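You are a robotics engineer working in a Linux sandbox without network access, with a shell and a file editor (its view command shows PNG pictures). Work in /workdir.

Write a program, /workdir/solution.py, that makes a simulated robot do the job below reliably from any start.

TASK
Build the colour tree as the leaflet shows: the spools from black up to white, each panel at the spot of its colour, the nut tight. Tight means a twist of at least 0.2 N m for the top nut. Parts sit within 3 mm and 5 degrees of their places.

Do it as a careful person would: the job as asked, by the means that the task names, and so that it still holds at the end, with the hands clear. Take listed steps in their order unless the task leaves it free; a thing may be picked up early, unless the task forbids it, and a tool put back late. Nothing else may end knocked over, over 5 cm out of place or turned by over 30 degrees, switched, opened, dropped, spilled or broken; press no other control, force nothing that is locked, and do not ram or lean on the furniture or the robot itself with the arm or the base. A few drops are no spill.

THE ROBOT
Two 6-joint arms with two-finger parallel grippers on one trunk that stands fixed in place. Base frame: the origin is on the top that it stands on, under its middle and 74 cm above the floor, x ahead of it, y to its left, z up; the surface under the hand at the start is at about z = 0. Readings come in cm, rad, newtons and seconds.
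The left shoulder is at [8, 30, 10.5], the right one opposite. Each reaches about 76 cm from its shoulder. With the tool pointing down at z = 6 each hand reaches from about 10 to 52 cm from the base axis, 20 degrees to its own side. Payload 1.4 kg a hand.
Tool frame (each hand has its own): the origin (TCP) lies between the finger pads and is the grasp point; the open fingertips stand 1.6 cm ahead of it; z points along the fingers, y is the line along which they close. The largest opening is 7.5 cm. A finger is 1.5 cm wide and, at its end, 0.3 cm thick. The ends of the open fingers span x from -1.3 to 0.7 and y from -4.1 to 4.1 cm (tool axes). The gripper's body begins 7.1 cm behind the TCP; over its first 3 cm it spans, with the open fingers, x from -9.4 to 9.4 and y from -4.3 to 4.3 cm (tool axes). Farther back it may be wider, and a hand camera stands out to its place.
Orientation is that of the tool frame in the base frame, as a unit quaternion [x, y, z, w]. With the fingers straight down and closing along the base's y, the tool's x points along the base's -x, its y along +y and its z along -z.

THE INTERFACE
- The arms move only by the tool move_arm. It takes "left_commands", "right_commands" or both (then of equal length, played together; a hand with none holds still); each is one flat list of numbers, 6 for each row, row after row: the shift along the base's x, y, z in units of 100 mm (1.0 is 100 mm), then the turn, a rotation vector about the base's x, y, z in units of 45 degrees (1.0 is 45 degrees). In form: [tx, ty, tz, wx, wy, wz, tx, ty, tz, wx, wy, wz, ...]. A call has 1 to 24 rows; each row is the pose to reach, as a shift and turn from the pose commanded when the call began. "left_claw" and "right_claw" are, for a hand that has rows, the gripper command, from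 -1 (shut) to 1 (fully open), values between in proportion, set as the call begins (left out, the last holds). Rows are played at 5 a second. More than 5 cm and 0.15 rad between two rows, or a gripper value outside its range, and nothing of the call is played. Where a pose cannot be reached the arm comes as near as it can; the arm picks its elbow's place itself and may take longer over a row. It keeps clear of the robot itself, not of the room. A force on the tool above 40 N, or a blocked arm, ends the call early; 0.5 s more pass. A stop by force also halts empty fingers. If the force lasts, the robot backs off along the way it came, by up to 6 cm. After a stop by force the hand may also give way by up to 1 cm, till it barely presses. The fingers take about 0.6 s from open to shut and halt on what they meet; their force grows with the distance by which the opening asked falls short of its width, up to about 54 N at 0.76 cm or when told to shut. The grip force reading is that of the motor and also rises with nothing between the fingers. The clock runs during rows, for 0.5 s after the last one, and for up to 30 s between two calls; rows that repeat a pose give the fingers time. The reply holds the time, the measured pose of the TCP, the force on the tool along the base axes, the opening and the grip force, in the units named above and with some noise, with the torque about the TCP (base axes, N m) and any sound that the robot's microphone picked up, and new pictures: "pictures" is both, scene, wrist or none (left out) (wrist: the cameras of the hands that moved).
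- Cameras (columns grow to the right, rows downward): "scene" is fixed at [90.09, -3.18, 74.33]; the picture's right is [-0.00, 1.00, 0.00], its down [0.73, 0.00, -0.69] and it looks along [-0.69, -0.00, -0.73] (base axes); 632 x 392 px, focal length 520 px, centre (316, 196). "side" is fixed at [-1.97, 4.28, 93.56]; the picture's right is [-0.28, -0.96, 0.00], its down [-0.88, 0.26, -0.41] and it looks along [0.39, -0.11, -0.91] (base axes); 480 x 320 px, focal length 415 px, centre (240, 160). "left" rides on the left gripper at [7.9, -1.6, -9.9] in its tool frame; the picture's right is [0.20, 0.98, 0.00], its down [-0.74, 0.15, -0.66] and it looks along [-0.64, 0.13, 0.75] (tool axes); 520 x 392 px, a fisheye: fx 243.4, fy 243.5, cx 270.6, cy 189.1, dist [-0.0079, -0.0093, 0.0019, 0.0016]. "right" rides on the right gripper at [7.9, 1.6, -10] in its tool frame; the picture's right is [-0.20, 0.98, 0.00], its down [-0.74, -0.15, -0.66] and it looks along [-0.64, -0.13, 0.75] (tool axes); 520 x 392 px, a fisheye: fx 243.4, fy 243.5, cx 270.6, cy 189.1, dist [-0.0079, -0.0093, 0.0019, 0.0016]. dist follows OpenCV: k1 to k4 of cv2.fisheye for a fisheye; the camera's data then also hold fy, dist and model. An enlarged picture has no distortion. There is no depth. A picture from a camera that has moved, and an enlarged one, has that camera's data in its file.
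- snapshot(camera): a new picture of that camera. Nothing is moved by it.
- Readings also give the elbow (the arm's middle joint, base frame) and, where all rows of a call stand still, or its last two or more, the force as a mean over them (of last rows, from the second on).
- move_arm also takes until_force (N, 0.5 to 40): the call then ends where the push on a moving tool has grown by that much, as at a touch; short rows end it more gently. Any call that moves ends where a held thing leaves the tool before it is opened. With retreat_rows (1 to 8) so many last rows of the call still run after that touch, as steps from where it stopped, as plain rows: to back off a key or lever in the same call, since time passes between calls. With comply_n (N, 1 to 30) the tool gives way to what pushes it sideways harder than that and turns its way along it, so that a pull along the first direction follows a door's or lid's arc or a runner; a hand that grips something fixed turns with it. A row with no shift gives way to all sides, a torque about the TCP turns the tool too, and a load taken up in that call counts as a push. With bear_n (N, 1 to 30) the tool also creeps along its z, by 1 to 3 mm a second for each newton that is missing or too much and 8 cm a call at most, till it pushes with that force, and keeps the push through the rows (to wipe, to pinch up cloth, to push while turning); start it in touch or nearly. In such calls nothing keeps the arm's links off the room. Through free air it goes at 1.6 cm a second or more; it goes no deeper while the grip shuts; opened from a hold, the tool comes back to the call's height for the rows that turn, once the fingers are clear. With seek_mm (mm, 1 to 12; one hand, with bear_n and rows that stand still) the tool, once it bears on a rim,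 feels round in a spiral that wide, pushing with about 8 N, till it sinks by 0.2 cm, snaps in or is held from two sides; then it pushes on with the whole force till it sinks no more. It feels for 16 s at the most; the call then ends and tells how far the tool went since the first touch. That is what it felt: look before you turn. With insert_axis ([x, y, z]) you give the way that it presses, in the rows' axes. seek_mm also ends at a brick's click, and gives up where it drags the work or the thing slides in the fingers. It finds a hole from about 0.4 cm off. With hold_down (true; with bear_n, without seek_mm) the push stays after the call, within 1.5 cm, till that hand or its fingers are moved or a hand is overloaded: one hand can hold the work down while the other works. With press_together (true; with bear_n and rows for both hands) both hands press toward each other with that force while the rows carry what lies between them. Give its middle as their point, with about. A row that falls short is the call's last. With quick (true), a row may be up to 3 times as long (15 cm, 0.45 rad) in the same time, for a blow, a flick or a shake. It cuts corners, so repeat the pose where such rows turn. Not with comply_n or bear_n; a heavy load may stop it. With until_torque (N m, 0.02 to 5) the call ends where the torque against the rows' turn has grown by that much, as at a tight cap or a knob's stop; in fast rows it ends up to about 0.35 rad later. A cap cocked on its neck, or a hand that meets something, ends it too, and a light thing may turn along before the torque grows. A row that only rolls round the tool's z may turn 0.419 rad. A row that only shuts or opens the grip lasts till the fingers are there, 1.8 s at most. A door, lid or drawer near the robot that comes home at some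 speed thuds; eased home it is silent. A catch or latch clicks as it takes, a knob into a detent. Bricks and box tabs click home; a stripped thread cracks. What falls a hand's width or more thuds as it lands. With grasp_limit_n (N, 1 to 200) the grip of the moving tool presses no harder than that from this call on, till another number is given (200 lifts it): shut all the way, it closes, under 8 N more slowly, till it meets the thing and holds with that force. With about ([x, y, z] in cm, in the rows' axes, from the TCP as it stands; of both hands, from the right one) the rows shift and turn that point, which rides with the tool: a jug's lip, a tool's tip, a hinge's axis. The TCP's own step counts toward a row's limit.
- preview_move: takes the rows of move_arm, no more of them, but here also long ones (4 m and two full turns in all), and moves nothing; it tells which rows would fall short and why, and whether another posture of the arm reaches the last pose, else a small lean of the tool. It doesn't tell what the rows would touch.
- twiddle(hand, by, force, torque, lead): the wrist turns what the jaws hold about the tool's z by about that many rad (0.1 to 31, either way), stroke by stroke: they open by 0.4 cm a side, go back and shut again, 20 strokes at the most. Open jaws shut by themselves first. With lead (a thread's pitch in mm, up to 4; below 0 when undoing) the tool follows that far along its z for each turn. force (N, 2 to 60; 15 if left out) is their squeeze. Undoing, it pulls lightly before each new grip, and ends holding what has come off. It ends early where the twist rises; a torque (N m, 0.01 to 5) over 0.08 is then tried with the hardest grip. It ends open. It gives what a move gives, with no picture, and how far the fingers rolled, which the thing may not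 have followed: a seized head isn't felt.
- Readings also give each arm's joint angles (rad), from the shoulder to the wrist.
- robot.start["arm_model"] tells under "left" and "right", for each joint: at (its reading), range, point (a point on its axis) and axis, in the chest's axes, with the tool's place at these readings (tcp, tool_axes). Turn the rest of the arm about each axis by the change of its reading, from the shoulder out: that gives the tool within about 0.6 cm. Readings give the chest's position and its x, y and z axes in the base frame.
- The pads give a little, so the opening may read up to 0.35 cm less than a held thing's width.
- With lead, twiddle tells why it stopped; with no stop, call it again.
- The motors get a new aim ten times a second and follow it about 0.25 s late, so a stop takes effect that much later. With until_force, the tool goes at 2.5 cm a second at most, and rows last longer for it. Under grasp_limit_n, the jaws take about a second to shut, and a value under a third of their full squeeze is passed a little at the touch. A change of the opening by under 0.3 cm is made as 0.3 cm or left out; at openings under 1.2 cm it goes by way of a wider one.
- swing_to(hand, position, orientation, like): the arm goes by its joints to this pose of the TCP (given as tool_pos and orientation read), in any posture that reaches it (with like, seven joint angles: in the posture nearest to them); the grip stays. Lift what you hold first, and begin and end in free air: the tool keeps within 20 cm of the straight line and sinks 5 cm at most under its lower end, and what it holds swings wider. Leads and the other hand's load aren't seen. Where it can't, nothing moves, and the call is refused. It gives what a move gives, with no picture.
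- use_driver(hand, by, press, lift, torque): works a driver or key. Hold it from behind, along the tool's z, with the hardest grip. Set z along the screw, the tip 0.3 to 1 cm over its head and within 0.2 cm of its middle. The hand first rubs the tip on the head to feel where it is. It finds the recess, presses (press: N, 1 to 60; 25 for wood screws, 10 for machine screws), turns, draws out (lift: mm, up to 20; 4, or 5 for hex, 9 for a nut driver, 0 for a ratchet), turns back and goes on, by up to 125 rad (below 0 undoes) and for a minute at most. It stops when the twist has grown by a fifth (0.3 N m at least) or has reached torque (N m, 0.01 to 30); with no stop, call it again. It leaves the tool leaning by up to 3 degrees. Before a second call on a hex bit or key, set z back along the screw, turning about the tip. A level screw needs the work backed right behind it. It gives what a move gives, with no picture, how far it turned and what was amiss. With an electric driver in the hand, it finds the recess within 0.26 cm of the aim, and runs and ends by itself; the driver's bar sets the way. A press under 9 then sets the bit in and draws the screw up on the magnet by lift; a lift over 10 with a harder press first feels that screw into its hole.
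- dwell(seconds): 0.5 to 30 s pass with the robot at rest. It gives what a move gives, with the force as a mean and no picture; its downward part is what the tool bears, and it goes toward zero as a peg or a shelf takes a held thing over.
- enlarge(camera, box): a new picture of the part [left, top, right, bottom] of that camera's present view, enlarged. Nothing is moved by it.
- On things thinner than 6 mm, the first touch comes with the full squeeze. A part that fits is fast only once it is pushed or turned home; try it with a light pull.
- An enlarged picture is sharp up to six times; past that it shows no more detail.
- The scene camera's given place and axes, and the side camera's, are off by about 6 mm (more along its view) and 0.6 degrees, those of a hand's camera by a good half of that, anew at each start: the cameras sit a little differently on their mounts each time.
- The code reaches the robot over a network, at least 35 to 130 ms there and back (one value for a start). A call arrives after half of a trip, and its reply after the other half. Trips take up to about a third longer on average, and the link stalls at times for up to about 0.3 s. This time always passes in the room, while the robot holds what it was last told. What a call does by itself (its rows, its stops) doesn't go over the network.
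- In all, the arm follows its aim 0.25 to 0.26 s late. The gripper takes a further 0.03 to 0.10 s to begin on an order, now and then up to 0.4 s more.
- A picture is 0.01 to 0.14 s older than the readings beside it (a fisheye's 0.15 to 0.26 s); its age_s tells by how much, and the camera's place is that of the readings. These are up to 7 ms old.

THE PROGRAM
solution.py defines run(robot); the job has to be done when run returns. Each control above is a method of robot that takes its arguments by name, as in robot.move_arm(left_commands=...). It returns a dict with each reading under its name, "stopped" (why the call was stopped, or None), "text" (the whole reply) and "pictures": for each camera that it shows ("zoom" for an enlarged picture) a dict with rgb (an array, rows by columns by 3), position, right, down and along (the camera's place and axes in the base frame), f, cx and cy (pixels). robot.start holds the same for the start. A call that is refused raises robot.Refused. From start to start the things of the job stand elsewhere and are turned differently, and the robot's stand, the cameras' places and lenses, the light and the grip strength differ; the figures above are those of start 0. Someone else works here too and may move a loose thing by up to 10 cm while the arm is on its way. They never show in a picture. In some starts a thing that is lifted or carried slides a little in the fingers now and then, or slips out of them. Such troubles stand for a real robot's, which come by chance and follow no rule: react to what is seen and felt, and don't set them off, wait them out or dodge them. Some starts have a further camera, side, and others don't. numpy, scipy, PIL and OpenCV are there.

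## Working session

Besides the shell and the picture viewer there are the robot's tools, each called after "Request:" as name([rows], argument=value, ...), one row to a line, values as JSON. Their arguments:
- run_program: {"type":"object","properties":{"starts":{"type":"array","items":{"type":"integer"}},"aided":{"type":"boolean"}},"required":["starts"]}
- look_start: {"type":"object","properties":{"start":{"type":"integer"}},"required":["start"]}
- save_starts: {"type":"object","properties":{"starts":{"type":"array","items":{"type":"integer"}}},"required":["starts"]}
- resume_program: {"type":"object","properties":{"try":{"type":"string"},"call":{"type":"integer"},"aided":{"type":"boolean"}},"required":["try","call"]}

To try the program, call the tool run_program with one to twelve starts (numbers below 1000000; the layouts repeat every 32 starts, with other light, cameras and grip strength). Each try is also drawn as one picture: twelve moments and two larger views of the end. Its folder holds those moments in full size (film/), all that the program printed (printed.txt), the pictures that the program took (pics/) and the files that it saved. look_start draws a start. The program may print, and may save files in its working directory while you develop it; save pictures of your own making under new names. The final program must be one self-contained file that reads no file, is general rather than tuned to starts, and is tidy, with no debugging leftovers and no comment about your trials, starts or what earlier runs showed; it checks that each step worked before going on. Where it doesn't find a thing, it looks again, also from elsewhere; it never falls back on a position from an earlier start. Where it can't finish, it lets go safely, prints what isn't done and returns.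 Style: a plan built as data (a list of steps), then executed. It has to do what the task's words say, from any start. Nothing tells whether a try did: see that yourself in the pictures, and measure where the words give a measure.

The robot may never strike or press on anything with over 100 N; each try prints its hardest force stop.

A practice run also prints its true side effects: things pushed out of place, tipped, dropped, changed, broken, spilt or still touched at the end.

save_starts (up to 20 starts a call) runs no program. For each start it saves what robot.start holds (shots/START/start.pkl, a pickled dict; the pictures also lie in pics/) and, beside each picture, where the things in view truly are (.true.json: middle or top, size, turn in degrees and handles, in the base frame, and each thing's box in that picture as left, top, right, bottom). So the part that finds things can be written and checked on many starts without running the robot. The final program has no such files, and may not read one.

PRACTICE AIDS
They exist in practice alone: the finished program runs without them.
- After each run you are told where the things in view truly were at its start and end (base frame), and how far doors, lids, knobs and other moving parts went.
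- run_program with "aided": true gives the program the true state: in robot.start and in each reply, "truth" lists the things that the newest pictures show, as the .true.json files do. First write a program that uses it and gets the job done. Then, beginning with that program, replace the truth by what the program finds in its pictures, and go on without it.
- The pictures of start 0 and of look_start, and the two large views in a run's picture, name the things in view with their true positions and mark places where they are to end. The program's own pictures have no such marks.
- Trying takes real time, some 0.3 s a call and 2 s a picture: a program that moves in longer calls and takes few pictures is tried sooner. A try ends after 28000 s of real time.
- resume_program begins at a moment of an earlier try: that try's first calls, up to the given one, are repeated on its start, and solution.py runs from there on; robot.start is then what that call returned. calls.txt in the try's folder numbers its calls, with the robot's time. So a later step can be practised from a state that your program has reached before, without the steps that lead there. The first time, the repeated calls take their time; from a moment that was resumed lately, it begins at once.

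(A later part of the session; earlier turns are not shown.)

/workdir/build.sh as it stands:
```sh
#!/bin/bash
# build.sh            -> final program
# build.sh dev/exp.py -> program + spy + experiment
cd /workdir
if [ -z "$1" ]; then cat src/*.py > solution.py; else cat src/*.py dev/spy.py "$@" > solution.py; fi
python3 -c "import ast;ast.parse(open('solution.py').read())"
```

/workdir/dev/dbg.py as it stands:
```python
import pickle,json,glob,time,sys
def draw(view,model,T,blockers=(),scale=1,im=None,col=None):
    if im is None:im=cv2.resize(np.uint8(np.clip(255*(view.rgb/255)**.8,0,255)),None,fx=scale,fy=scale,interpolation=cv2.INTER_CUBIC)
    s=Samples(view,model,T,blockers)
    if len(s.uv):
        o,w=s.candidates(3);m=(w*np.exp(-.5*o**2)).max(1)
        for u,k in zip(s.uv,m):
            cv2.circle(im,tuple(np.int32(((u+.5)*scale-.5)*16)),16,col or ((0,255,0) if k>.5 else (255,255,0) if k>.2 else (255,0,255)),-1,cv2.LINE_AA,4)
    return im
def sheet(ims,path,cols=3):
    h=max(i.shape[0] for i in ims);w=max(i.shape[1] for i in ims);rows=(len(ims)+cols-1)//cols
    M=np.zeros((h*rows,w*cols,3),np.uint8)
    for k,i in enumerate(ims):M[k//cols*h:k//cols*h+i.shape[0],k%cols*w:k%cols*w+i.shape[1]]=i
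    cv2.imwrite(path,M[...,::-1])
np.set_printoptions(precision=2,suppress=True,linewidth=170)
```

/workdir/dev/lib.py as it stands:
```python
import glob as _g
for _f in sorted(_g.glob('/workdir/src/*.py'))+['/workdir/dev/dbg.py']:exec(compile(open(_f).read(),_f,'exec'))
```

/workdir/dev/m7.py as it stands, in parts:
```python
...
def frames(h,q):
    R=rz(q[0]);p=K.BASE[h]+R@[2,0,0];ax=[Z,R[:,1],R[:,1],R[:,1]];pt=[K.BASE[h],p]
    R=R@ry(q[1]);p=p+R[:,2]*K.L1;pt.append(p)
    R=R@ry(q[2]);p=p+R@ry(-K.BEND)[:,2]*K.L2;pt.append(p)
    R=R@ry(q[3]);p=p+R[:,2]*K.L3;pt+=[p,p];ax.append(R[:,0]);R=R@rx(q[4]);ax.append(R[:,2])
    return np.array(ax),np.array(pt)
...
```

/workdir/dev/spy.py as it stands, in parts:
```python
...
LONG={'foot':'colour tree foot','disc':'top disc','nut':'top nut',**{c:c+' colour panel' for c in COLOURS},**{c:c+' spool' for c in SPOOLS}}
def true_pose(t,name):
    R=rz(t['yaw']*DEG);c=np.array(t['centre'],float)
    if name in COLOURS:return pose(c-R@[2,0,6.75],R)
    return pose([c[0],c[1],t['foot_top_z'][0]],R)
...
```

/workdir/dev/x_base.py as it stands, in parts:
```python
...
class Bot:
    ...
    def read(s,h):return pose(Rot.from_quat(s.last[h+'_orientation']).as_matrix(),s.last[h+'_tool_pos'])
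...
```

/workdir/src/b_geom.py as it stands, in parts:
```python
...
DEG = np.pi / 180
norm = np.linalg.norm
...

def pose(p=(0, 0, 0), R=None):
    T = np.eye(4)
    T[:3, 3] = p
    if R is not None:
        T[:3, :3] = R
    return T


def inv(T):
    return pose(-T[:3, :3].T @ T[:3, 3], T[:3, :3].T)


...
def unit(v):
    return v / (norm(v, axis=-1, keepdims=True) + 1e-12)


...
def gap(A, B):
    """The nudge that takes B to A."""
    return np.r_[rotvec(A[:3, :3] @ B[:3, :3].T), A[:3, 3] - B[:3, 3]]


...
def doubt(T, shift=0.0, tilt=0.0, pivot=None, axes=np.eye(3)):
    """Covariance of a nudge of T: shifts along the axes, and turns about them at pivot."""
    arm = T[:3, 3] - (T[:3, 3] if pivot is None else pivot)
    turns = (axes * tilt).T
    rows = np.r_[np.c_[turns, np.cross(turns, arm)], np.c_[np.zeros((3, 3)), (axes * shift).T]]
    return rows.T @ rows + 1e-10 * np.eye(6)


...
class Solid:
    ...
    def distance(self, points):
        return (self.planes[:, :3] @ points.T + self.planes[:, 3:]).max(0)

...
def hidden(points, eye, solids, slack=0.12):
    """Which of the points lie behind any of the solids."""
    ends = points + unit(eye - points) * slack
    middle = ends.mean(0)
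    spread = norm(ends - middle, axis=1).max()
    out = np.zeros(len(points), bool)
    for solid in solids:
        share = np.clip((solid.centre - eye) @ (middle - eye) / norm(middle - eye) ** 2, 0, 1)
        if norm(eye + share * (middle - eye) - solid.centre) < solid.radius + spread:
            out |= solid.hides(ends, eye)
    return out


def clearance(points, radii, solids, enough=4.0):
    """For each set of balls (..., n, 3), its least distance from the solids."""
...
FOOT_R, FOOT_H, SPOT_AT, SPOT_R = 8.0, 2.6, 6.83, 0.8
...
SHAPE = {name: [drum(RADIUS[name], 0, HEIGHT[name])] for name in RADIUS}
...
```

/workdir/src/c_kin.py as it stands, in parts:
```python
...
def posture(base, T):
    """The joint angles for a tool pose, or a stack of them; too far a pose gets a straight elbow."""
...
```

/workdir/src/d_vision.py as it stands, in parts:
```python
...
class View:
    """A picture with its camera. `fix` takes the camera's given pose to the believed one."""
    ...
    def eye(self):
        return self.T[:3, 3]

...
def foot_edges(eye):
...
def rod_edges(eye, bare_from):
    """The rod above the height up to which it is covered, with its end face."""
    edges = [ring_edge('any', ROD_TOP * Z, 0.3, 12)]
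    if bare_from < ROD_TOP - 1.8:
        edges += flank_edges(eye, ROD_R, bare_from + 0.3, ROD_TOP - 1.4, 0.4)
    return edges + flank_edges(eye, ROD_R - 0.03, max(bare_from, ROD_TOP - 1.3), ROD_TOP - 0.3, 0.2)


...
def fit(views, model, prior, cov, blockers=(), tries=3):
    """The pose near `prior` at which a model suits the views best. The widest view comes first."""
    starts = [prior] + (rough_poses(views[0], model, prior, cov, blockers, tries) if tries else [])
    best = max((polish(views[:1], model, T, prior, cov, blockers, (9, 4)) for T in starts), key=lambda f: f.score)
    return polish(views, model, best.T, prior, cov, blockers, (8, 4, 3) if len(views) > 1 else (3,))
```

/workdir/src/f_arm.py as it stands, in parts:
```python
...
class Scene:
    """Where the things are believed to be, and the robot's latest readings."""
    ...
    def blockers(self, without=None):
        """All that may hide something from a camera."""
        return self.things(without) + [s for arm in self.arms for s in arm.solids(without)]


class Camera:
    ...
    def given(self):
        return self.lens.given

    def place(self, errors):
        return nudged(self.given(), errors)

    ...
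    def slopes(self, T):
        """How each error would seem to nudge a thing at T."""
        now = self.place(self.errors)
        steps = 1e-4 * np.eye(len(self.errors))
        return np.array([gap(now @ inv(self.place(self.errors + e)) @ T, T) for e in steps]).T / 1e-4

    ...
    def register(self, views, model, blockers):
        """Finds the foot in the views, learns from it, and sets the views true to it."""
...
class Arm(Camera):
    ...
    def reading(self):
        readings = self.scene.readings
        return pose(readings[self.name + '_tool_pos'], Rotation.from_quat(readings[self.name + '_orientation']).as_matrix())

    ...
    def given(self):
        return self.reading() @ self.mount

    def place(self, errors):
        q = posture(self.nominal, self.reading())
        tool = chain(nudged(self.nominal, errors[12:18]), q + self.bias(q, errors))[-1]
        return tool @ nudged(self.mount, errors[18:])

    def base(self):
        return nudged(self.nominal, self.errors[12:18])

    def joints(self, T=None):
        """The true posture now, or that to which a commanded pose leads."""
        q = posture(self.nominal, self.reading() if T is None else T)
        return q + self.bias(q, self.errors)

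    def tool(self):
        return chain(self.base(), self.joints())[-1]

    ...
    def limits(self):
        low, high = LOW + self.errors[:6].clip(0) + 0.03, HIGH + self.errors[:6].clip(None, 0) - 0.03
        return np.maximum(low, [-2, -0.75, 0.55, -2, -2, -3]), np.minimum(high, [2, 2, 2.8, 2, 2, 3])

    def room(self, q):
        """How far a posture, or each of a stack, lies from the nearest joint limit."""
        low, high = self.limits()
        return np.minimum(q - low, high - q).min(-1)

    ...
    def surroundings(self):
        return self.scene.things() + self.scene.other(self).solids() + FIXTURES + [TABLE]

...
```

```bash
cd /workdir; python3 - <<'E'
s=open('/workdir/src/f_arm.py').read()
a=s.index("        low, high = self.limits()\n        q = np.random")
s=s[:a]+'''        rng, n = np.random.default_rng(len(self.scene.built)), 8000
        R = Rotation.random(n, rng).as_matrix()
        sight = np.einsum('nij,nj->ni', R, unit(rng.uniform((-0.55, -0.5, 1), (0.55, -0.15, 1), (n, 3))))
        eyes = point - sight * rng.uniform(near, far, (n, 1))
        q = posture(self.base(), pose(eyes, R) @ inv(self.mount))
        good = np.flatnonzero((self.room(q) > 0.1) & (sight[:, 2] < -0.55))
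        if len(good):
            good = good[self.clearance(q[good], self.surroundings(), cargo=self.load and (self.load, self.grip)) > 3.9]
        things = self.scene.things(without)
        return q[[k for k in good if not hidden(point[None], eyes[k], things)[0]]]
'''
open('/workdir/src/f_arm.py','w').write(s)
s=open('/workdir/src/b_geom.py').read()
s=s.replace('''def pose(p=(0, 0, 0), R=None):
    T = np.eye(4)
    T[:3, 3] = p
    if R is not None:
        T[:3, :3] = R
    return T
''','''def pose(p=(0, 0, 0), R=np.eye(3)):
    """A frame at p with the axes R, or a stack of such frames."""
    T = np.zeros(np.broadcast_shapes(np.shape(p)[:-1], np.shape(R)[:-2]) + (4, 4))
    T[..., :3, :3], T[..., :3, 3], T[..., 3, 3] = R, p, 1
    return T
''')
open('/workdir/src/b_geom.py','w').write(s)
E
./build.sh dev/e6.py; python3 dev/fake.py 0 8 13 6 2>&1 | grep -v "^\[\| off"
```

```text
side (np.float64(0.88), 333)
scene (np.float64(0.89), 349)
left 98 0.1
right 105 0.1
rows 481 5.7
side (np.float64(0.79), 204)
scene (np.float64(0.89), 348)
left 33 0.1
right 41 0.1
rows 471 4.8
side (np.float64(0.79), 289)
scene (np.float64(0.85), 339)
left 68 0.1
right 58 0.1
rows 522 5.1
side (np.float64(0.84), 342)
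scene (np.float64(0.59), 228)
left 50 0.1
right 27 0.0
rows 463 4.2
```

Request:
run_program(starts=[0,2,5,6,8,10,13,15], aided=true)

```text
start 0: the program ran to its end; ended at 130 s after 93 calls; force stops 0; side effects: none; picture: runs/008_start0/film.png
truly, at the start (base frame, cm): colour tree foot middle [40.0, -3.3, 8.2], turned 161.0 degrees; black spool middle [8.1, -11.7, 1.2], turned -48.0 degrees; dark grey spool middle [21.2, 2.6, 1.2], turned 59.0 degrees; middle grey spool middle [30.2, -26.7, 1.2], turned -100.0 degrees; light grey spool middle [15.1, -3.5, 1.2], turned 4.0 degrees; white spool middle [16.7, 9.6, 1.2], turned -3.0 degrees; red colour panel middle [43.7, -25.5, 7.4], turned 11.0 degrees; orange colour panel middle [44.5, 19.7, 7.4], turned -33.0 degrees; yellow colour panel middle [44.9, -31.6, 7.4], turned 11.0 degrees; green colour panel middle [42.5, -19.5, 7.4], turned 11.0 degrees; blue colour panel middle [41.1, 14.5, 7.4], turned -33.0 degrees; purple colour panel middle [47.9, 25.1, 7.3], turned -33.0 degrees; top disc middle [25.2, 18.5, 0.4], turned -100.0 degrees; top nut middle [27.9, -36.2, 0.9], turned -19.0 degrees; slotted stand middle [43.3, 20.2, 1.1], turned -33.0 degrees; slotted stand middle [42.5, -26.0, 1.1], turned 11.0 degrees
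truly, at the end (base frame, cm): colour tree foot middle [40.0, -3.3, 8.2], turned 161.0 degrees; black spool middle [8.1, -11.7, 1.2], turned -48.0 degrees; dark grey spool middle [21.2, 2.6, 1.2], turned 59.0 degrees; middle grey spool middle [30.2, -26.7, 1.2], turned -100.0 degrees; light grey spool middle [15.1, -3.5, 1.2], turned 4.0 degrees; white spool middle [16.7, 9.6, 1.2], turned -3.0 degrees; red colour panel middle [43.7, -25.5, 7.4], turned 11.0 degrees; orange colour panel middle [44.5, 19.7, 7.4], turned -33.0 degrees; yellow colour panel middle [44.9, -31.6, 7.4], turned 11.0 degrees; green colour panel middle [42.5, -19.5, 7.4], turned 11.0 degrees; blue colour panel middle [41.1, 14.5, 7.4], turned -33.0 degrees; purple colour panel middle [47.9, 25.1, 7.3], turned -33.0 degrees; top disc middle [25.2, 18.5, 0.4], turned -100.0 degrees; top nut middle [27.9, -36.2, 0.9], turned -19.0 degrees; slotted stand middle [42.5, -26.0, 1.1], turned 11.0 degrees; slotted stand middle [43.3, 20.2, 1.1], turned -33.0 degrees
side (np.float64(0.94), 333)
scene (np.float64(0.93), 349)
left 98 0.1
[(0.9, 3.96, 7.3), (0.91, 1.25, 1.5), (0.88, 0.86, 1.8), (0.9, 0.35, 0.4), (0.91, 0.28, 0.2), (0.9, 0.14, 0.3)]
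 off [-0.25  0.2   0.97  6.14  1.48 -1.28 -0.   -0.3   0.15 -0.65 -0.57 -0.39] mount [0.05 0.33 0.08] [0.05 0.08 0.09]
right 105 0.1
[(0.87, 1.26, 3.2), (0.91, 0.38, 2.4), (0.87, 0.64, 1.4), (0.9, 0.17, 0.5), (0.9, 0.21, 0.6), (0.85, 0.22, 0.3)]
 off [ 0.28  0.5  -0.52 -0.01  2.16 -2.58  0.   -0.35 -0.37 -0.71 -0.5  -0.07] mount [-0.06 -0.3  -0.05] [0.05 0.09 0.11]

start 2: the program ran to its end; ended at 125 s after 94 calls; force stops 0; side effects: none; picture: runs/008_start2/film.png
truly, at the start (base frame, cm): colour tree foot middle [37.4, 19.3, 8.2], turned 78.0 degrees; black spool middle [18.8, 1.1, 1.2], turned -24.0 degrees; dark grey spool middle [16.5, 29.0, 1.2], turned 12.0 degrees; middle grey spool middle [20.2, -13.1, 1.2], turned -97.0 degrees; light grey spool middle [28.8, 5.1, 1.2], turned -96.0 degrees; white spool middle [30.9, 34.5, 1.2], turned 122.0 degrees; red colour panel middle [41.8, -5.3, 7.4], turned 0.0 degrees; orange colour panel middle [41.5, 44.3, 7.4], turned -4.0 degrees; yellow colour panel middle [41.8, -11.4, 7.4], turned 0.0 degrees; green colour panel middle [41.8, 0.9, 7.4], turned 0.0 degrees; blue colour panel middle [41.1, 38.1, 7.4], turned -4.0 degrees; purple colour panel middle [41.9, 50.5, 7.4], turned -4.0 degrees; top disc middle [12.2, 48.2, 0.4], turned -82.0 degrees; top nut middle [14.1, -6.5, 0.9], turned 57.0 degrees; slotted stand middle [40.2, 44.1, 1.1], turned -4.0 degrees; leaflet middle [59.8, 12.2, 13.3], turned -93.0 degrees
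truly, at the end (base frame, cm): colour tree foot middle [37.4, 19.3, 8.2], turned 78.0 degrees; black spool middle [18.8, 1.1, 1.2], turned -24.0 degrees; dark grey spool middle [16.5, 29.0, 1.2], turned 12.0 degrees; middle grey spool middle [20.2, -13.1, 1.2], turned -97.0 degrees; light grey spool middle [28.8, 5.1, 1.2], turned -96.0 degrees; white spool middle [30.9, 34.5, 1.2], turned 122.0 degrees; red colour panel middle [41.8, -5.3, 7.4], turned 0.0 degrees; orange colour panel middle [41.5, 44.3, 7.4], turned -4.0 degrees; yellow colour panel middle [41.8, -11.4, 7.4], turned 0.0 degrees; green colour panel middle [41.8, 0.9, 7.4], turned 0.0 degrees; blue colour panel middle [41.1, 38.1, 7.4], turned -4.0 degrees; purple colour panel middle [41.9, 50.5, 7.4], turned -4.0 degrees; top disc middle [12.2, 48.2, 0.4], turned -82.0 degrees; top nut middle [14.1, -6.5, 0.9], turned 57.0 degrees; flat brush middle [27.2, -65.6, 17.1], turned 97.0 degrees; flat brush middle [26.2, -66.1, 16.8], turned 98.0 degrees
side (np.float64(0.94), 350)
scene (np.float64(0.77), 339)
left 58 0.1
[(0.87, 1.43, 2.0), (0.87, 1.34, 2.8), (0.85, 0.96, 0.8), None, None, None]
 off [-0.27  1.11  0.19  0.22 -2.32  1.1  -0.   -0.16 -0.14 -0.27  0.28 -0.1 ] mount [ 0.36 -0.22 -0.02] [0.08 0.11 0.22]
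right 79 0.1
[(0.87, 1.66, 1.9), (0.86, 0.81, 0.4), (0.85, 0.83, 0.2), (0.92, 0.31, 0.4), (0.85, 0.1, 0.3), (0.88, 0.42, 0.5)]
 off [ 0.44  0.32 -0.16 -1.32  1.52  0.53  0.   -0.07 -0.1  -0.07 -0.39 -0.22] mount [-0.56 -0.01  0.22] [0.05 0.08 0.12]

start 5: the program ran to its end; ended at 117 s after 92 calls; force stops 0; side effects: none; picture: runs/008_start5/film.png
truly, at the start (base frame, cm): colour tree foot middle [34.0, 17.2, 8.2], turned 86.0 degrees; black spool middle [7.7, 13.5, 1.2], turned 38.0 degrees; dark grey spool middle [23.8, 34.8, 1.2], turned -164.0 degrees; middle grey spool middle [15.9, 1.9, 1.2], turned 74.0 degrees; light grey spool middle [14.5, 11.6, 1.2], turned -81.0 degrees; white spool middle [29.4, 39.7, 1.2], turned -89.0 degrees; red colour panel middle [41.3, -2.7, 7.4], turned 35.0 degrees; orange colour panel middle [45.0, 44.0, 7.4], turned -36.0 degrees; yellow colour panel middle [44.8, -7.8, 7.4], turned 35.0 degrees; green colour panel middle [37.7, 2.4, 7.4], turned 35.0 degrees; blue colour panel middle [41.4, 39.0, 7.4], turned -36.0 degrees; purple colour panel middle [48.6, 49.1, 7.4], turned -36.0 degrees; top disc middle [19.6, 48.4, 0.4], turned -178.0 degrees; top nut middle [23.9, -22.5, 0.9], turned -134.0 degrees; slotted stand middle [43.9, 44.6, 1.1], turned -36.0 degrees; leaflet middle [64.9, 21.7, 13.3], turned -90.0 degrees
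truly, at the end (base frame, cm): colour tree foot middle [34.0, 17.2, 8.2], turned 86.0 degrees; black spool middle [7.7, 13.5, 1.2], turned 38.0 degrees; dark grey spool middle [23.8, 34.8, 1.2], turned -164.0 degrees; middle grey spool middle [15.9, 1.9, 1.2], turned 74.0 degrees; light grey spool middle [14.5, 11.6, 1.2], turned -81.0 degrees; white spool middle [29.4, 39.7, 1.2], turned -89.0 degrees; red colour panel middle [41.3, -2.7, 7.4], turned 35.0 degrees; orange colour panel middle [45.0, 44.0, 7.4], turned -36.0 degrees; yellow colour panel middle [44.8, -7.8, 7.4], turned 35.0 degrees; green colour panel middle [37.7, 2.4, 7.4], turned 35.0 degrees; blue colour panel middle [41.4, 39.0, 7.4], turned -36.0 degrees; purple colour panel middle [48.6, 49.1, 7.4], turned -36.0 degrees; top disc middle [19.6, 48.4, 0.4], turned -178.0 degrees; top nut middle [23.9, -22.5, 0.9], turned -134.0 degrees; flat brush middle [27.2, -65.6, 17.1], turned 97.0 degrees; flat brush middle [26.2, -66.1, 16.8], turned 98.0 degrees
side (np.float64(0.86), 337)
scene None
left 52 0.1
[(0.88, 1.08, 1.2), (0.85, 1.16, 1.1), (0.85, 0.99, 1.1), (0.85, 0.1, 0.3), (0.87, 0.23, 0.3), (0.8, 0.1, 0.3)]
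 off [-0.54  0.37  0.12 -0.37 -0.54  0.38  0.   -0.17 -0.09 -0.26  0.01 -0.11] mount [-0.12  0.56 -0.06] [0.05 0.08 0.15]
right 76 0.1
[(0.88, 1.7, 2.9), (0.89, 0.76, 0.9), (0.92, 0.6, 1.2), None, None, None]
 off [-0.56  0.09  0.03 -0.93 -1.74 -2.67  0.   -0.51 -0.23 -0.05 -0.01 -0.05] mount [-0.01  0.03 -0.46] [0.11 0.12 0.16]

start 6: the program ran to its end; ended at 123 s after 91 calls; force stops 0; side effects: none; picture: runs/008_start6/film.png
truly, at the start (base frame, cm): colour tree foot middle [20.6, -5.8, 8.2], turned 175.0 degrees; black spool middle [13.9, -18.6, 1.2], turned 44.0 degrees; dark grey spool middle [45.7, -7.9, 1.2], turned -57.0 degrees; middle grey spool middle [23.5, -31.2, 1.2], turned 22.0 degrees; light grey spool middle [35.6, -16.1, 1.2], turned -100.0 degrees; white spool middle [20.9, 8.8, 1.2], turned -25.0 degrees; red colour panel middle [43.6, -36.8, 7.4], turned 0.0 degrees; orange colour panel middle [42.6, 21.4, 7.4], turned 13.0 degrees; yellow colour panel middle [43.6, -43.0, 7.4], turned 0.0 degrees; green colour panel middle [43.6, -30.3, 7.4], turned 0.0 degrees; blue colour panel middle [44.0, 15.4, 7.4], turned 13.0 degrees; purple colour panel middle [41.3, 27.5, 7.4], turned 13.0 degrees; top disc middle [5.5, 12.8, 0.4], turned 105.0 degrees; top nut middle [19.5, -49.2, 0.9], turned -46.0 degrees; slotted stand middle [42.3, -36.8, 1.1], turned 0.0 degrees; slotted stand middle [41.5, 20.9, 1.1], turned 13.0 degrees
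truly, at the end (base frame, cm): colour tree foot middle [20.6, -5.8, 8.2], turned 175.0 degrees; black spool middle [13.9, -18.6, 1.2], turned 44.0 degrees; dark grey spool middle [45.7, -7.9, 1.2], turned -57.0 degrees; middle grey spool middle [23.5, -31.2, 1.2], turned 22.0 degrees; light grey spool middle [35.6, -16.1, 1.2], turned -100.0 degrees; white spool middle [20.9, 8.8, 1.2], turned -25.0 degrees; red colour panel middle [43.6, -36.8, 7.4], turned 0.0 degrees; orange colour panel middle [42.6, 21.4, 7.4], turned 13.0 degrees; yellow colour panel middle [43.6, -43.0, 7.4], turned 0.0 degrees; green colour panel middle [43.6, -30.3, 7.4], turned 0.0 degrees; blue colour panel middle [44.0, 15.4, 7.4], turned 13.0 degrees; purple colour panel middle [41.3, 27.5, 7.4], turned 13.0 degrees; top disc middle [5.5, 12.8, 0.4], turned 105.0 degrees; top nut middle [19.5, -49.2, 0.9], turned -46.0 degrees; slotted stand middle [42.3, -36.8, 1.1], turned 0.0 degrees; slotted stand middle [41.5, 20.9, 1.1], turned 13.0 degrees
side (np.float64(0.9), 342)
scene (np.float64(0.88), 230)
left 50 0.1
[(0.92, 1.6, 3.5), (0.91, 0.36, 1.3), (0.86, 0.44, 0.8), (0.9, 0.59, 0.3), (0.92, 0.13, 0.3), (0.88, 0.05, 0.2)]
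 off [ 0.28  0.11 -0.59 -3.52 -0.59 -0.13  0.   -0.31 -0.49 -0.44  0.31 -0.18] mount [-0.04  0.07 -0.13] [0.05 0.09 0.13]
right 27 0.0
[(0.89, 1.46, 3.0), (0.92, 0.95, 0.8), None, None, None, None]
 off [ 0.25  0.28  0.25  2.93  0.86 -1.5   0.   -0.2  -0.02 -0.01 -0.02 -0.01] mount [ 0.34  0.25 -0.16] [0.1  0.18 0.28]

start 8: the program ran to its end; ended at 128 s after 92 calls; force stops 0; side effects: none; picture: runs/008_start8/film.png
truly, at the start (base frame, cm): colour tree foot middle [36.7, -28.3, 8.2], turned -16.0 degrees; black spool middle [14.6, -37.7, 1.2], turned -70.0 degrees; dark grey spool middle [15.8, -20.6, 1.2], turned 68.0 degrees; middle grey spool middle [17.3, -48.2, 1.2], turned 26.0 degrees; light grey spool middle [25.0, -47.3, 1.2], turned -30.0 degrees; white spool middle [9.8, -16.9, 1.2], turned 2.0 degrees; red colour panel middle [41.5, -57.1, 7.4], turned 52.0 degrees; orange colour panel middle [36.9, -4.9, 7.4], turned -38.0 degrees; yellow colour panel middle [46.4, -60.9, 7.4], turned 52.0 degrees; green colour panel middle [36.7, -53.2, 7.4], turned 52.0 degrees; blue colour panel middle [33.0, -9.7, 7.4], turned -38.0 degrees; purple colour panel middle [40.7, 0.0, 7.4], turned -38.0 degrees; top disc middle [15.9, -3.2, 0.4], turned -115.0 degrees; top nut middle [17.5, -57.3, 0.9], turned -43.0 degrees; slotted stand middle [41.0, -58.2, 1.1], turned 52.0 degrees; slotted stand middle [35.7, -4.3, 1.1], turned -38.0 degrees
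truly, at the end (base frame, cm): colour tree foot middle [36.7, -28.3, 8.2], turned -16.0 degrees; black spool middle [14.6, -37.7, 1.2], turned -70.0 degrees; dark grey spool middle [15.8, -20.6, 1.2], turned 68.0 degrees; middle grey spool middle [17.3, -48.2, 1.2], turned 26.0 degrees; light grey spool middle [25.0, -47.3, 1.2], turned -30.0 degrees; white spool middle [9.8, -16.9, 1.2], turned 2.0 degrees; red colour panel middle [41.5, -57.1, 7.4], turned 52.0 degrees; orange colour panel middle [36.9, -4.9, 7.4], turned -38.0 degrees; yellow colour panel middle [46.4, -60.9, 7.4], turned 52.0 degrees; green colour panel middle [36.7, -53.2, 7.4], turned 52.0 degrees; blue colour panel middle [33.0, -9.7, 7.4], turned -38.0 degrees; purple colour panel middle [40.7, 0.0, 7.4], turned -38.0 degrees; top disc middle [15.9, -3.2, 0.4], turned -115.0 degrees; top nut middle [17.5, -57.3, 0.9], turned -43.0 degrees; slotted stand middle [41.0, -58.2, 1.1], turned 52.0 degrees
side (np.float64(0.96), 206)
scene (np.float64(0.96), 348)
left 33 0.0
[(0.89, 1.13, 1.9), (0.9, 1.61, 1.2), (0.91, 0.24, 0.1), None, None, None]
 off [ 0.88  0.32 -0.02 -2.16  1.01 -0.68 -0.   -0.06  0.05  0.15 -0.24  0.02] mount [ 0.08 -0.44 -0.19] [0.16 0.14 0.21]
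right 41 0.0
[(0.91, 1.3, 2.9), (0.91, 0.95, 1.4), (0.88, 0.38, 1.1), (0.88, 0.1, 0.2), (0.87, 0.26, 0.5), (0.89, 0.11, 0.3)]
 off [ 0.43  0.23 -0.13 -2.48  0.65 -0.27 -0.   -0.   -0.07 -0.65  0.04 -0.1 ] mount [-0.21 -0.16 -0.02] [0.05 0.08 0.14]

start 10: the program ran to its end; ended at 134 s after 95 calls; force stops 0; side effects: none; picture: runs/008_start10/film.png
truly, at the start (base frame, cm): colour tree foot middle [38.7, -7.1, 8.2], turned 8.0 degrees; black spool middle [15.5, -6.9, 1.2], turned -50.0 degrees; dark grey spool middle [23.5, -6.4, 1.2], turned -71.0 degrees; middle grey spool middle [26.5, -24.8, 1.2], turned -22.0 degrees; light grey spool middle [11.0, -15.6, 1.2], turned -110.0 degrees; white spool middle [17.3, 5.3, 1.2], turned -174.0 degrees; red colour panel middle [38.8, -30.6, 7.3], turned 8.0 degrees; orange colour panel middle [37.0, 22.2, 7.4], turned -21.0 degrees; yellow colour panel middle [39.7, -36.9, 7.4], turned 8.0 degrees; green colour panel middle [37.9, -24.7, 7.4], turned 8.0 degrees; blue colour panel middle [34.8, 16.4, 7.4], turned -21.0 degrees; purple colour panel middle [39.2, 28.0, 7.4], turned -21.0 degrees; top disc middle [15.4, 20.9, 0.4], turned -81.0 degrees; top nut middle [24.1, -32.9, 0.9], turned 156.0 degrees; slotted stand middle [37.6, -31.2, 1.1], turned 8.0 degrees; slotted stand middle [35.7, 22.4, 1.1], turned -21.0 degrees
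truly, at the end (base frame, cm): colour tree foot middle [38.7, -7.1, 8.2], turned 8.0 degrees; black spool middle [15.5, -6.9, 1.2], turned -50.0 degrees; dark grey spool middle [23.5, -6.4, 1.2], turned -71.0 degrees; middle grey spool middle [26.5, -24.8, 1.2], turned -22.0 degrees; light grey spool middle [11.0, -15.6, 1.2], turned -110.0 degrees; white spool middle [17.3, 5.3, 1.2], turned -174.0 degrees; red colour panel middle [38.8, -30.6, 7.3], turned 8.0 degrees; orange colour panel middle [37.0, 22.2, 7.4], turned -21.0 degrees; yellow colour panel middle [39.7, -36.9, 7.4], turned 8.0 degrees; green colour panel middle [37.9, -24.6, 7.4], turned 8.0 degrees; blue colour panel middle [34.8, 16.4, 7.4], turned -21.0 degrees; purple colour panel middle [39.2, 28.0, 7.4], turned -21.0 degrees; top disc middle [15.4, 20.9, 0.4], turned -81.0 degrees; top nut middle [24.1, -32.9, 0.9], turned 156.0 degrees; slotted stand middle [37.6, -31.2, 1.1], turned 8.0 degrees; slotted stand middle [35.7, 22.4, 1.1], turned -21.0 degrees
side (np.float64(0.94), 348)
scene (np.float64(0.97), 124)
left 99 0.1
[(0.92, 1.67, 4.2), (0.88, 0.73, 1.4), (0.89, 0.7, 1.2), (0.91, 0.45, 0.5), (0.83, 0.3, 0.3), (0.9, 0.21, 0.6)]
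 off [-0.65  0.45  0.23 -1.82 -1.23 -4.    0.   -0.24  0.05 -0.3   0.   -0.22] mount [0.23 0.1  0.27] [0.05 0.08 0.08]
right 87 0.1
[(0.88, 1.01, 3.2), (0.89, 0.55, 1.5), (0.88, 1.21, 1.1), None, None, None]
 off [ 0.43  0.94 -0.79 -0.84  1.63 -1.9  -0.   -0.18  0.15 -0.16  0.07  0.03] mount [ 0.63 -0.16 -0.14] [0.07 0.11 0.15]

start 13: the program ran to its end; ended at 141 s after 97 calls; force stops 0; side effects: none; picture: runs/008_start13/film.png
truly, at the start (base frame, cm): colour tree foot middle [41.4, 23.7, 8.2], turned 88.0 degrees; black spool middle [22.1, 2.8, 1.2], turned 8.0 degrees; dark grey spool middle [28.3, 49.4, 1.2], turned 167.0 degrees; middle grey spool middle [20.2, -3.7, 1.2], turned -85.0 degrees; light grey spool middle [37.6, 11.8, 1.2], turned 105.0 degrees; white spool middle [31.6, 39.7, 1.2], turned -93.0 degrees; red colour panel middle [43.0, -4.7, 7.4], turned 24.0 degrees; orange colour panel middle [43.4, 46.9, 7.4], turned -14.0 degrees; yellow colour panel middle [45.5, -10.3, 7.4], turned 24.0 degrees; green colour panel middle [40.4, 1.0, 7.4], turned 24.0 degrees; blue colour panel middle [41.9, 40.9, 7.4], turned -14.0 degrees; purple colour panel middle [45.0, 52.9, 7.4], turned -14.0 degrees; top disc middle [10.8, 49.9, 0.4], turned 155.0 degrees; top nut middle [13.7, -8.8, 0.9], turned 66.0 degrees; slotted stand middle [41.9, -5.4, 1.1], turned 24.0 degrees; slotted stand middle [42.2, 47.0, 1.1], turned -14.0 degrees
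truly, at the end (base frame, cm): colour tree foot middle [41.4, 23.7, 8.2], turned 88.0 degrees; black spool middle [22.1, 2.8, 1.2], turned 8.0 degrees; dark grey spool middle [28.3, 49.4, 1.2], turned 167.0 degrees; middle grey spool middle [20.2, -3.7, 1.2], turned -85.0 degrees; light grey spool middle [37.6, 11.8, 1.2], turned 105.0 degrees; white spool middle [31.6, 39.7, 1.2], turned -93.0 degrees; red colour panel middle [43.0, -4.7, 7.4], turned 24.0 degrees; orange colour panel middle [43.4, 46.9, 7.4], turned -14.0 degrees; yellow colour panel middle [45.5, -10.3, 7.4], turned 24.0 degrees; green colour panel middle [40.4, 1.0, 7.4], turned 24.0 degrees; blue colour panel middle [41.9, 40.9, 7.4], turned -14.0 degrees; purple colour panel middle [45.0, 52.9, 7.4], turned -14.0 degrees; top disc middle [10.8, 49.9, 0.4], turned 155.0 degrees; top nut middle [13.7, -8.8, 0.9], turned 66.0 degrees; flat brush middle [27.2, -65.6, 17.1], turned 97.0 degrees; flat brush middle [26.2, -66.1, 16.8], turned 98.0 degrees
side (np.float64(0.93), 288)
scene (np.float64(0.81), 340)
left 68 0.1
[(0.87, 2.86, 6.4), (0.89, 1.35, 2.2), (0.89, 0.21, 0.5), (0.88, 0.75, 0.3), None, None]
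 off [ 0.18 -0.12  0.5   2.56 -1.08  5.29 -0.    0.   -0.15 -0.05 -0.35 -0.05] mount [ 0.31  0.14 -0.43] [0.06 0.09 0.14]
right 57 0.1
[(0.89, 1.69, 2.5), (0.89, 0.42, 1.3), (0.87, 0.76, 0.6), None, None, None]
 off [-0.62 -0.3   0.28 -3.15 -1.06  1.49 -0.   -0.61 -0.43 -0.42 -0.22 -0.15] mount [ 0.14  0.45 -0.22] [0.09 0.12 0.2 ]

start 15: the program ran to its end; ended at 134 s after 94 calls; force stops 0; side effects: none; picture: runs/008_start15/film.png
truly, at the start (base frame, cm): colour tree foot middle [33.4, 24.3, 8.2], turned 84.0 degrees; black spool middle [27.6, 0.0, 1.2], turned 36.0 degrees; dark grey spool middle [16.6, 23.5, 1.2], turned -143.0 degrees; middle grey spool middle [10.6, 1.9, 1.2], turned -90.0 degrees; light grey spool middle [23.6, 8.2, 1.2], turned -86.0 degrees; white spool middle [18.6, 40.2, 1.2], turned -58.0 degrees; red colour panel middle [43.5, 3.7, 7.4], turned 12.0 degrees; orange colour panel middle [35.8, 44.8, 7.4], turned -26.0 degrees; yellow colour panel middle [44.8, -2.3, 7.4], turned 12.0 degrees; green colour panel middle [42.2, 9.8, 7.4], turned 12.0 degrees; blue colour panel middle [33.1, 39.2, 7.4], turned -26.0 degrees; purple colour panel middle [38.5, 50.4, 7.4], turned -26.0 degrees; top disc middle [13.3, 51.1, 0.4], turned -176.0 degrees; top nut middle [23.8, -17.5, 0.9], turned 15.0 degrees; slotted stand middle [34.6, 45.2, 1.1], turned -26.0 degrees; paint pot middle [68.0, -28.0, 5.0], turned -108.0 degrees
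truly, at the end (base frame, cm): colour tree foot middle [33.4, 24.3, 8.2], turned 84.0 degrees; black spool middle [27.6, 0.0, 1.2], turned 36.0 degrees; dark grey spool middle [16.6, 23.5, 1.2], turned -143.0 degrees; middle grey spool middle [10.6, 1.9, 1.2], turned -90.0 degrees; light grey spool middle [23.6, 8.2, 1.2], turned -86.0 degrees; white spool middle [18.6, 40.2, 1.2], turned -58.0 degrees; red colour panel middle [43.5, 3.7, 7.4], turned 12.0 degrees; orange colour panel middle [35.8, 44.8, 7.4], turned -26.0 degrees; yellow colour panel middle [44.8, -2.3, 7.4], turned 12.0 degrees; green colour panel middle [42.2, 9.8, 7.4], turned 12.0 degrees; blue colour panel middle [33.1, 39.2, 7.4], turned -26.0 degrees; purple colour panel middle [38.5, 50.4, 7.4], turned -26.0 degrees; top disc middle [13.3, 51.1, 0.4], turned -176.0 degrees; top nut middle [23.8, -17.5, 0.9], turned 15.0 degrees; flat brush middle [27.2, -65.6, 17.1], turned 97.0 degrees; flat brush middle [26.2, -66.1, 16.8], turned 98.0 degrees
side (np.float64(0.91), 348)
scene (np.float64(0.95), 349)
left 17 0.0
[(0.9, 1.15, 3.7), (0.9, 2.07, 2.6), (0.88, 0.15, 0.5), None, None, None]
 off [-0.07  0.72 -0.61 -0.13 -0.77 -3.14  0.   -0.02 -0.2  -0.49  0.01 -0.01] mount [ 0.29  0.25 -0.13] [0.08 0.1  0.22]
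right 64 0.1
[(0.87, 0.56, 1.6), (0.86, 0.55, 0.7), (0.88, 0.21, 0.6), (0.86, 0.12, 0.3), (0.91, 0.18, 0.2), (0.89, 0.37, 0.2)]
 off [ 0.37 -0.33 -0.79 -0.33  0.83  0.72 -0.   -0.35 -0.47  0.04 -0.39 -0.2 ] mount [0.09 0.15 0.03] [0.04 0.08 0.09]
```

```bash
cd /workdir; cat >> dev/dbg.py <<'E'

def load(run):
    log=pickle.load(open(f'/workdir/runs/{run}/log.pkl','rb'))
    return log
def pic(p):
    return p if p['rgb'].ndim==3 else dict(p,rgb=cv2.imdecode(p['rgb'],cv2.IMREAD_COLOR))
class Stub:
    def __init__(s,start):s.start=start
def truths(run):
    th={}
    for n,k,r in load(run):
        if isinstance(r,dict):
            for t in r.get('truth') or []:th.setdefault(t['name'],t)
    return {n:true_pose(th[l],n) for n,l in LONG.items() if l in th}
class Replay:
    class Refused(Exception):pass
    class Done(BaseException):pass
    def __init__(s,run,upto=None):
        s.log=[e for e in load(run) if e[0]!='mark'];s.start=s.log[0][2];s.i=0;s.upto=upto or len(s.log)-1
    def __getattr__(s,name):
        def g(**k):
            if s.i>=s.upto:raise s.Done('end')
            s.i+=1;n,kk,r=s.log[s.i]
            if n!=name or kk.get('camera')!=k.get('camera'):raise s.Done(f'diverged at {s.i}: {n} vs {name}')
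            if isinstance(r,str):raise s.Refused(r)
            return dict(r,text=r.get('text',''),pictures={c:pic(p) for c,p in (r.get('pictures') or {}).items()})
        return g
E
sed -i "s#+\['/workdir/dev/dbg.py'\]#+['/workdir/dev/spy.py','/workdir/dev/dbg.py']#" dev/lib.py
cat > dev/m9.py <<'E'
exec(open('dev/lib.py').read())
ims=[];data={}
for s in (0,2,5,6,8,10,13,15):
    run=f'008_start{s}';log=load(run);W=truths(run);sc=Scene(Stub(log[0][2]));sc.lying=dict(W);foot=W['foot']
    def model(eye):return foot_edges(eye)+rod_edges(eye,FOOT_H),SHAPE['foot']
    mode=None
    for i,(n,k,r) in enumerate(log):
        if n=='mark':mode=k;continue
        if n=='move_arm':sc.readings=r
        if mode=='calib' and n=='snapshot':
            arm=sc.arms[k['camera']=='right'];fix=arm.place(arm.errors)@inv(arm.given())
            vs=[View(pic(r['pictures'][k['camera']]),fix),View(pic(log[i+1][2]['pictures']['zoom']),fix)]
            B=sc.blockers('foot')
            f=fit(vs,model,foot,arm.doubt(foot)+doubt(foot,1,2*DEG),B)
            g=gap(f.T,foot);chi=np.sqrt(g@np.linalg.solve(arm.doubt(foot)+f.cov,g))
            data.setdefault((s,arm.name),[]).append(dict(reading=arm.reading(),given=vs[0].given,C=foot@inv(f.T)@vs[0].T,cov=f.cov,foot=foot,sup=f.support,mount=arm.mount))
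            im=draw(vs[0],model,foot,B)
            ff=arm.register(vs,model,B)
            if ff is None:
                print(s,arm.name,i,round(f.support,2),f.count,g[:3]/DEG,g[3:],round(chi,1),arm.joints()/DEG);ims.append(im)
pickle.dump(data,open('/tmp/cal2.pkl','wb'))
sheet(ims[:6],'/tmp/m.png',3)
E
python3 dev/m9.py
```

```text
2 left 40 0.0 0 [0. 0. 0.] [0. 0. 0.] 0.0 [  36.96   -3.82  102.79   65.22   35.15 -109.31]
2 left 44 0.0 0 [0. 0. 0.] [0. 0. 0.] 0.0 [-27.7  -20.29 104.72  66.62  -3.02 107.17]
2 left 48 0.0 0 [0. 0. 0.] [0. 0. 0.] 0.0 [ 35.5  -24.81 148.68  23.65  74.91 -31.09]
5 right 76 0.0 0 [0. 0. 0.] [0. 0. 0.] 0.0 [ 54.22  -8.63 114.56  11.38 -10.54 -89.63]
5 right 79 0.0 0 [0. 0. 0.] [0. 0. 0.] 0.0 [ 71.33  40.39  40.29  70.79  19.53 -79.45]
5 right 83 0.0 0 [0. 0. 0.] [0. 0. 0.] 0.0 [ 43.43  15.73  76.6   74.11 -34.9  101.26]
6 right 72 0.0 0 [0. 0. 0.] [0. 0. 0.] 0.0 [  57.17   -6.86   94.94   75.3     3.74 -107.09]
6 right 76 0.0 0 [0. 0. 0.] [0. 0. 0.] 0.0 [ -0.73 -23.22 145.2   51.65 -67.74  34.54]
6 right 79 0.0 0 [0. 0. 0.] [0. 0. 0.] 0.0 [ 50.49 -24.54 106.79  73.2    8.82 -40.83]
6 right 82 0.0 0 [0. 0. 0.] [0. 0. 0.] 0.0 [ 55.15 -23.63  99.76  68.7    4.19  89.33]
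8 left 38 0.0 0 [0. 0. 0.] [0. 0. 0.] 0.0 [-56.16  13.44  68.55  57.22   7.48 108.42]
8 left 42 0.0 0 [0. 0. 0.] [0. 0. 0.] 0.0 [-71.45  10.53  78.37  41.26  -7.4  -67.89]
8 left 45 0.0 0 [0. 0. 0.] [0. 0. 0.] 0.0 [-41.33  11.78 102.55  -6.43  43.11 -75.19]
10 right 77 0.0 0 [0. 0. 0.] [0. 0. 0.] 0.0 [ 77.24  11.59 108.87  71.32  77.47   1.95]
10 right 81 0.0 0 [0. 0. 0.] [0. 0. 0.] 0.0 [-12.95 -12.19 117.24  53.02 -45.98  87.95]
10 right 85 0.0 0 [0. 0. 0.] [0. 0. 0.] 0.0 [  60.87  -19.22  109.7    70.69   26.14 -100.05]
13 left 46 0.0 0 [0. 0. 0.] [0. 0. 0.] 0.0 [ -36.2   -14.84  122.01   47.01  -43.93 -105.21]
13 left 50 0.0 0 [0. 0. 0.] [0. 0. 0.] 0.0 [ 64.05   6.01 125.95  79.65  72.38 -40.7 ]
13 right 80 0.0 0 [0. 0. 0.] [0. 0. 0.] 0.0 [ 24.3   11.03  96.83  44.23 -57.55  92.1 ]
13 right 84 0.0 0 [0. 0. 0.] [0. 0. 0.] 0.0 [  37.26   34.41   39.06   60.67  -23.04 -109.09]
13 right 87 0.0 0 [0. 0. 0.] [0. 0. 0.] 0.0 [ 75.18  32.01  62.4   48.35  47.89 -23.34]
15 left 41 0.0 0 [0. 0. 0.] [0. 0. 0.] 0.0 [ 10.14 -20.56 106.58  77.76  22.63 107.78]
15 left 45 0.0 0 [0. 0. 0.] [0. 0. 0.] 0.0 [ 49.59  -0.11  98.48  76.13  37.62 -93.88]
15 left 49 0.0 0 [0. 0. 0.] [0. 0. 0.] 0.0 [-39.72 -16.35 111.65  75.17 -39.1   14.67]
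```

View /tmp/m.png

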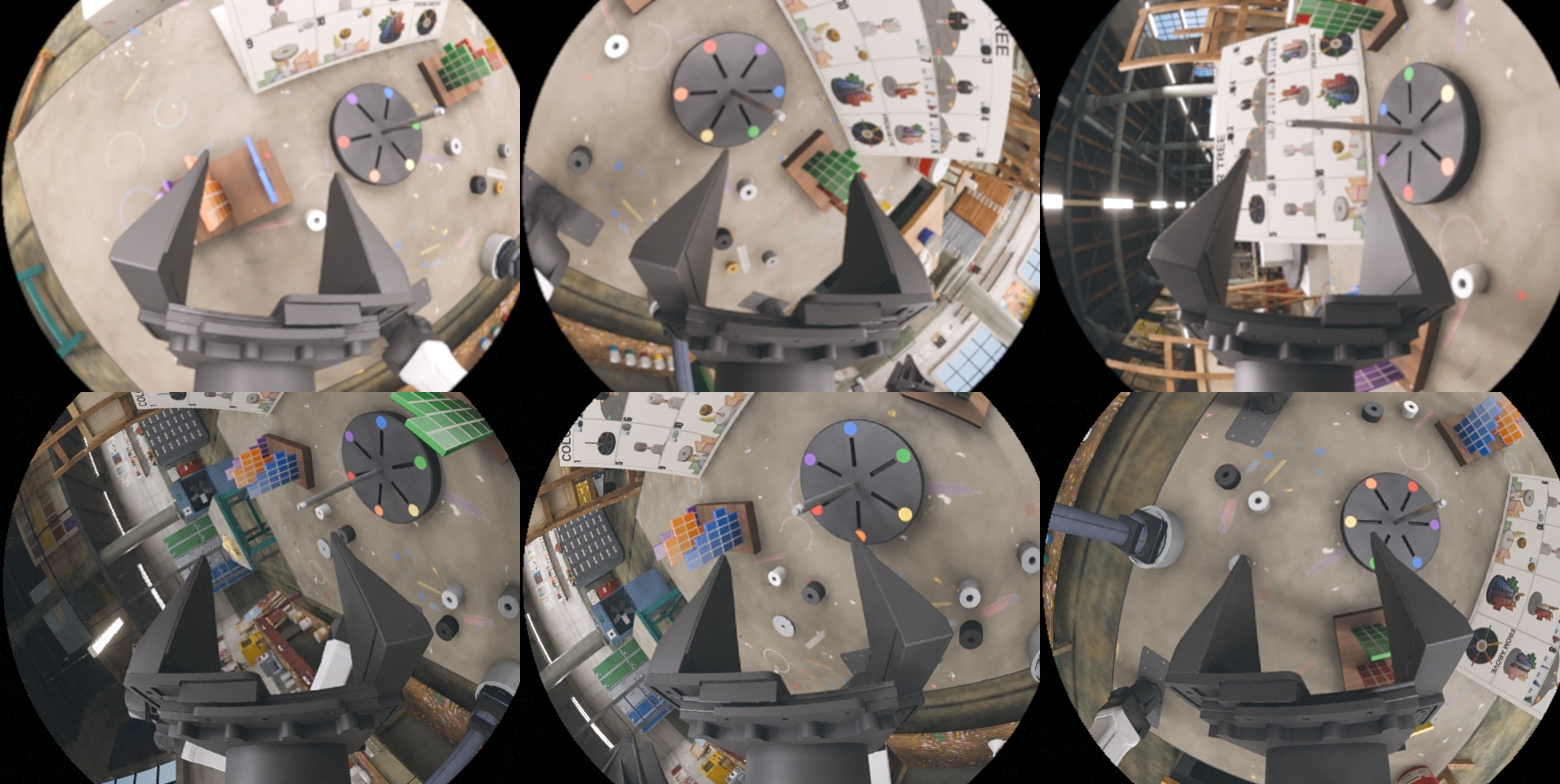

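```bash
cd /workdir; python3 - <<'E'
s=open('/workdir/src/b_geom.py').read()
s=s.replace("""        if norm(eye + share * (middle - eye) - solid.centre) < solid.radius + spread:
""","""        between = norm(eye + share * (middle - eye) - solid.centre) < solid.radius + spread
        if between and solid.distance(eye[None])[0] > 1.5:
""")
open('/workdir/src/b_geom.py','w').write(s)
E
sed -i 's/^sheet(ims.*$//' dev/m9.py; python3 dev/m9.py
cat > dev/m10.py <<'E'
exec(open('dev/lib.py').read())
data=pickle.load(open('/tmp/cal2.pkl','rb'));start=pickle.load(open('shots/0/start.pkl','rb'))
XS=[];L=[]
for (s,h),D in data.items():
    sc=Scene(Stub(start));arm=sc.arms[h=='right'];arm.mount=D[0]['mount'];S=arm.SPREAD
    def solve(use):
        x=np.zeros(len(S))
        for it in range(3):
            A=[];b=[]
            for d in use:
                arm.reading=lambda:d['reading'];arm.errors=x;foot=d['foot']
                H=arm.slopes(foot);g=gap(arm.place(x)@inv(d['C'])@foot,foot)
                W=np.linalg.cholesky(np.linalg.inv(d['cov']+doubt(foot,*arm.WOBBLE,pivot=d['C'][:3,3]))).T
                A.append(W@H);b.append(W@g)
            A=np.concatenate(A);b=np.concatenate(b);x=x+np.linalg.solve(A.T@A+np.diag(S**-2),A.T@b-x/S**2)
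        return x,np.sqrt(np.mean(b**2))
    x,chi=solve(D);XS.append(x);E=[]
    for k,d in enumerate(D):
        y,_=solve(D[:k]+D[k+1:]);arm.reading=lambda:d['reading'];arm.errors=y
        t=arm.tool();g=gap(d['C']@inv(arm.place(y))@t,t);E.append([norm(g[:3])/DEG,norm(g[3:])])
    L+=E;print(s,h,round(chi,2),'LOO',np.array(E).T.round(2).tolist())
XS=np.array(XS);sc_=np.r_[[1/DEG]*15,1,1,1,[1/DEG]*3,1,1,1]
print('mean',XS.mean(0)*sc_);print('std',XS.std(0)*sc_);print(np.sqrt(np.mean(np.square(L),0)))
E
python3 dev/m10.py
```

```text
0 left 0.95 LOO [[0.59, 0.64, 0.95, 0.19, 0.24, 0.2], [0.3, 0.32, 0.32, 0.3, 0.31, 0.2]]
0 right 0.68 LOO [[0.55, 0.39, 0.5, 0.38, 0.28, 0.27], [0.22, 0.15, 0.29, 0.16, 0.08, 0.21]]
2 left 0.8 LOO [[0.29, 0.46, 0.83, 0.28, 0.39, 0.46], [0.24, 0.28, 0.4, 0.13, 0.19, 0.19]]
2 right 0.7 LOO [[0.17, 0.38, 0.15, 0.48, 0.24, 0.49], [0.18, 0.12, 0.35, 0.12, 0.2, 0.24]]
5 left 0.7 LOO [[0.53, 0.1, 0.5, 0.34, 0.21, 0.3], [0.16, 0.17, 0.15, 0.21, 0.15, 0.14]]
5 right 0.58 LOO [[0.35, 0.23, 0.48, 0.09, 0.26, 0.18], [0.14, 0.14, 0.27, 0.2, 0.14, 0.07]]
6 left 0.74 LOO [[0.34, 0.42, 0.55, 0.14, 0.26, 0.25], [0.28, 0.18, 0.36, 0.41, 0.04, 0.03]]
6 right 0.7 LOO [[0.44, 0.4, 0.13, 0.46, 0.17, 0.52], [0.21, 0.29, 0.09, 0.22, 0.21, 0.18]]
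8 left 0.52 LOO [[0.24, 0.3, 0.17, 0.38, 0.3, 0.04], [0.04, 0.12, 0.26, 0.22, 0.25, 0.13]]
8 right 0.73 LOO [[0.45, 0.57, 0.73, 0.34, 0.57, 0.31], [0.12, 0.11, 0.27, 0.14, 0.15, 0.05]]
10 left 0.69 LOO [[0.38, 0.37, 0.49, 0.07, 0.44, 0.49], [0.23, 0.21, 0.09, 0.18, 0.32, 0.08]]
10 right 0.85 LOO [[0.26, 0.55, 0.71, 0.51, 0.3, 0.28], [0.23, 0.2, 0.38, 0.19, 0.12, 0.17]]
13 left 0.63 LOO [[0.58, 0.07, 0.11, 0.42, 0.36, 0.22], [0.14, 0.13, 0.17, 0.3, 0.08, 0.21]]
13 right 0.8 LOO [[0.11, 0.67, 0.51, 0.21, 0.45, 0.41], [0.3, 0.29, 0.39, 0.17, 0.19, 0.28]]
15 left 0.6 LOO [[0.3, 0.2, 0.63, 0.37, 0.44, 0.28], [0.11, 0.11, 0.11, 0.08, 0.12, 0.06]]
15 right 0.62 LOO [[0.11, 0.21, 0.42, 0.18, 0.3, 0.24], [0.21, 0.34, 0.13, 0.17, 0.18, 0.34]]
mean [ 0.07  0.32 -0.14 -0.3   0.05 -0.51 -0.   -0.31 -0.23 -0.43 -0.24 -0.17  0.07 -0.66  0.   -0.2  -0.01 -0.1  -0.11 -0.18 -0.04  0.1   0.07 -0.11]
std [0.41 0.41 0.51 2.38 1.28 2.24 0.   0.22 0.18 0.27 0.31 0.09 0.16 0.32 0.01 1.18 0.33 0.08 0.22 0.19 0.08 0.27 0.25 0.23]
[0.4  0.21]
```

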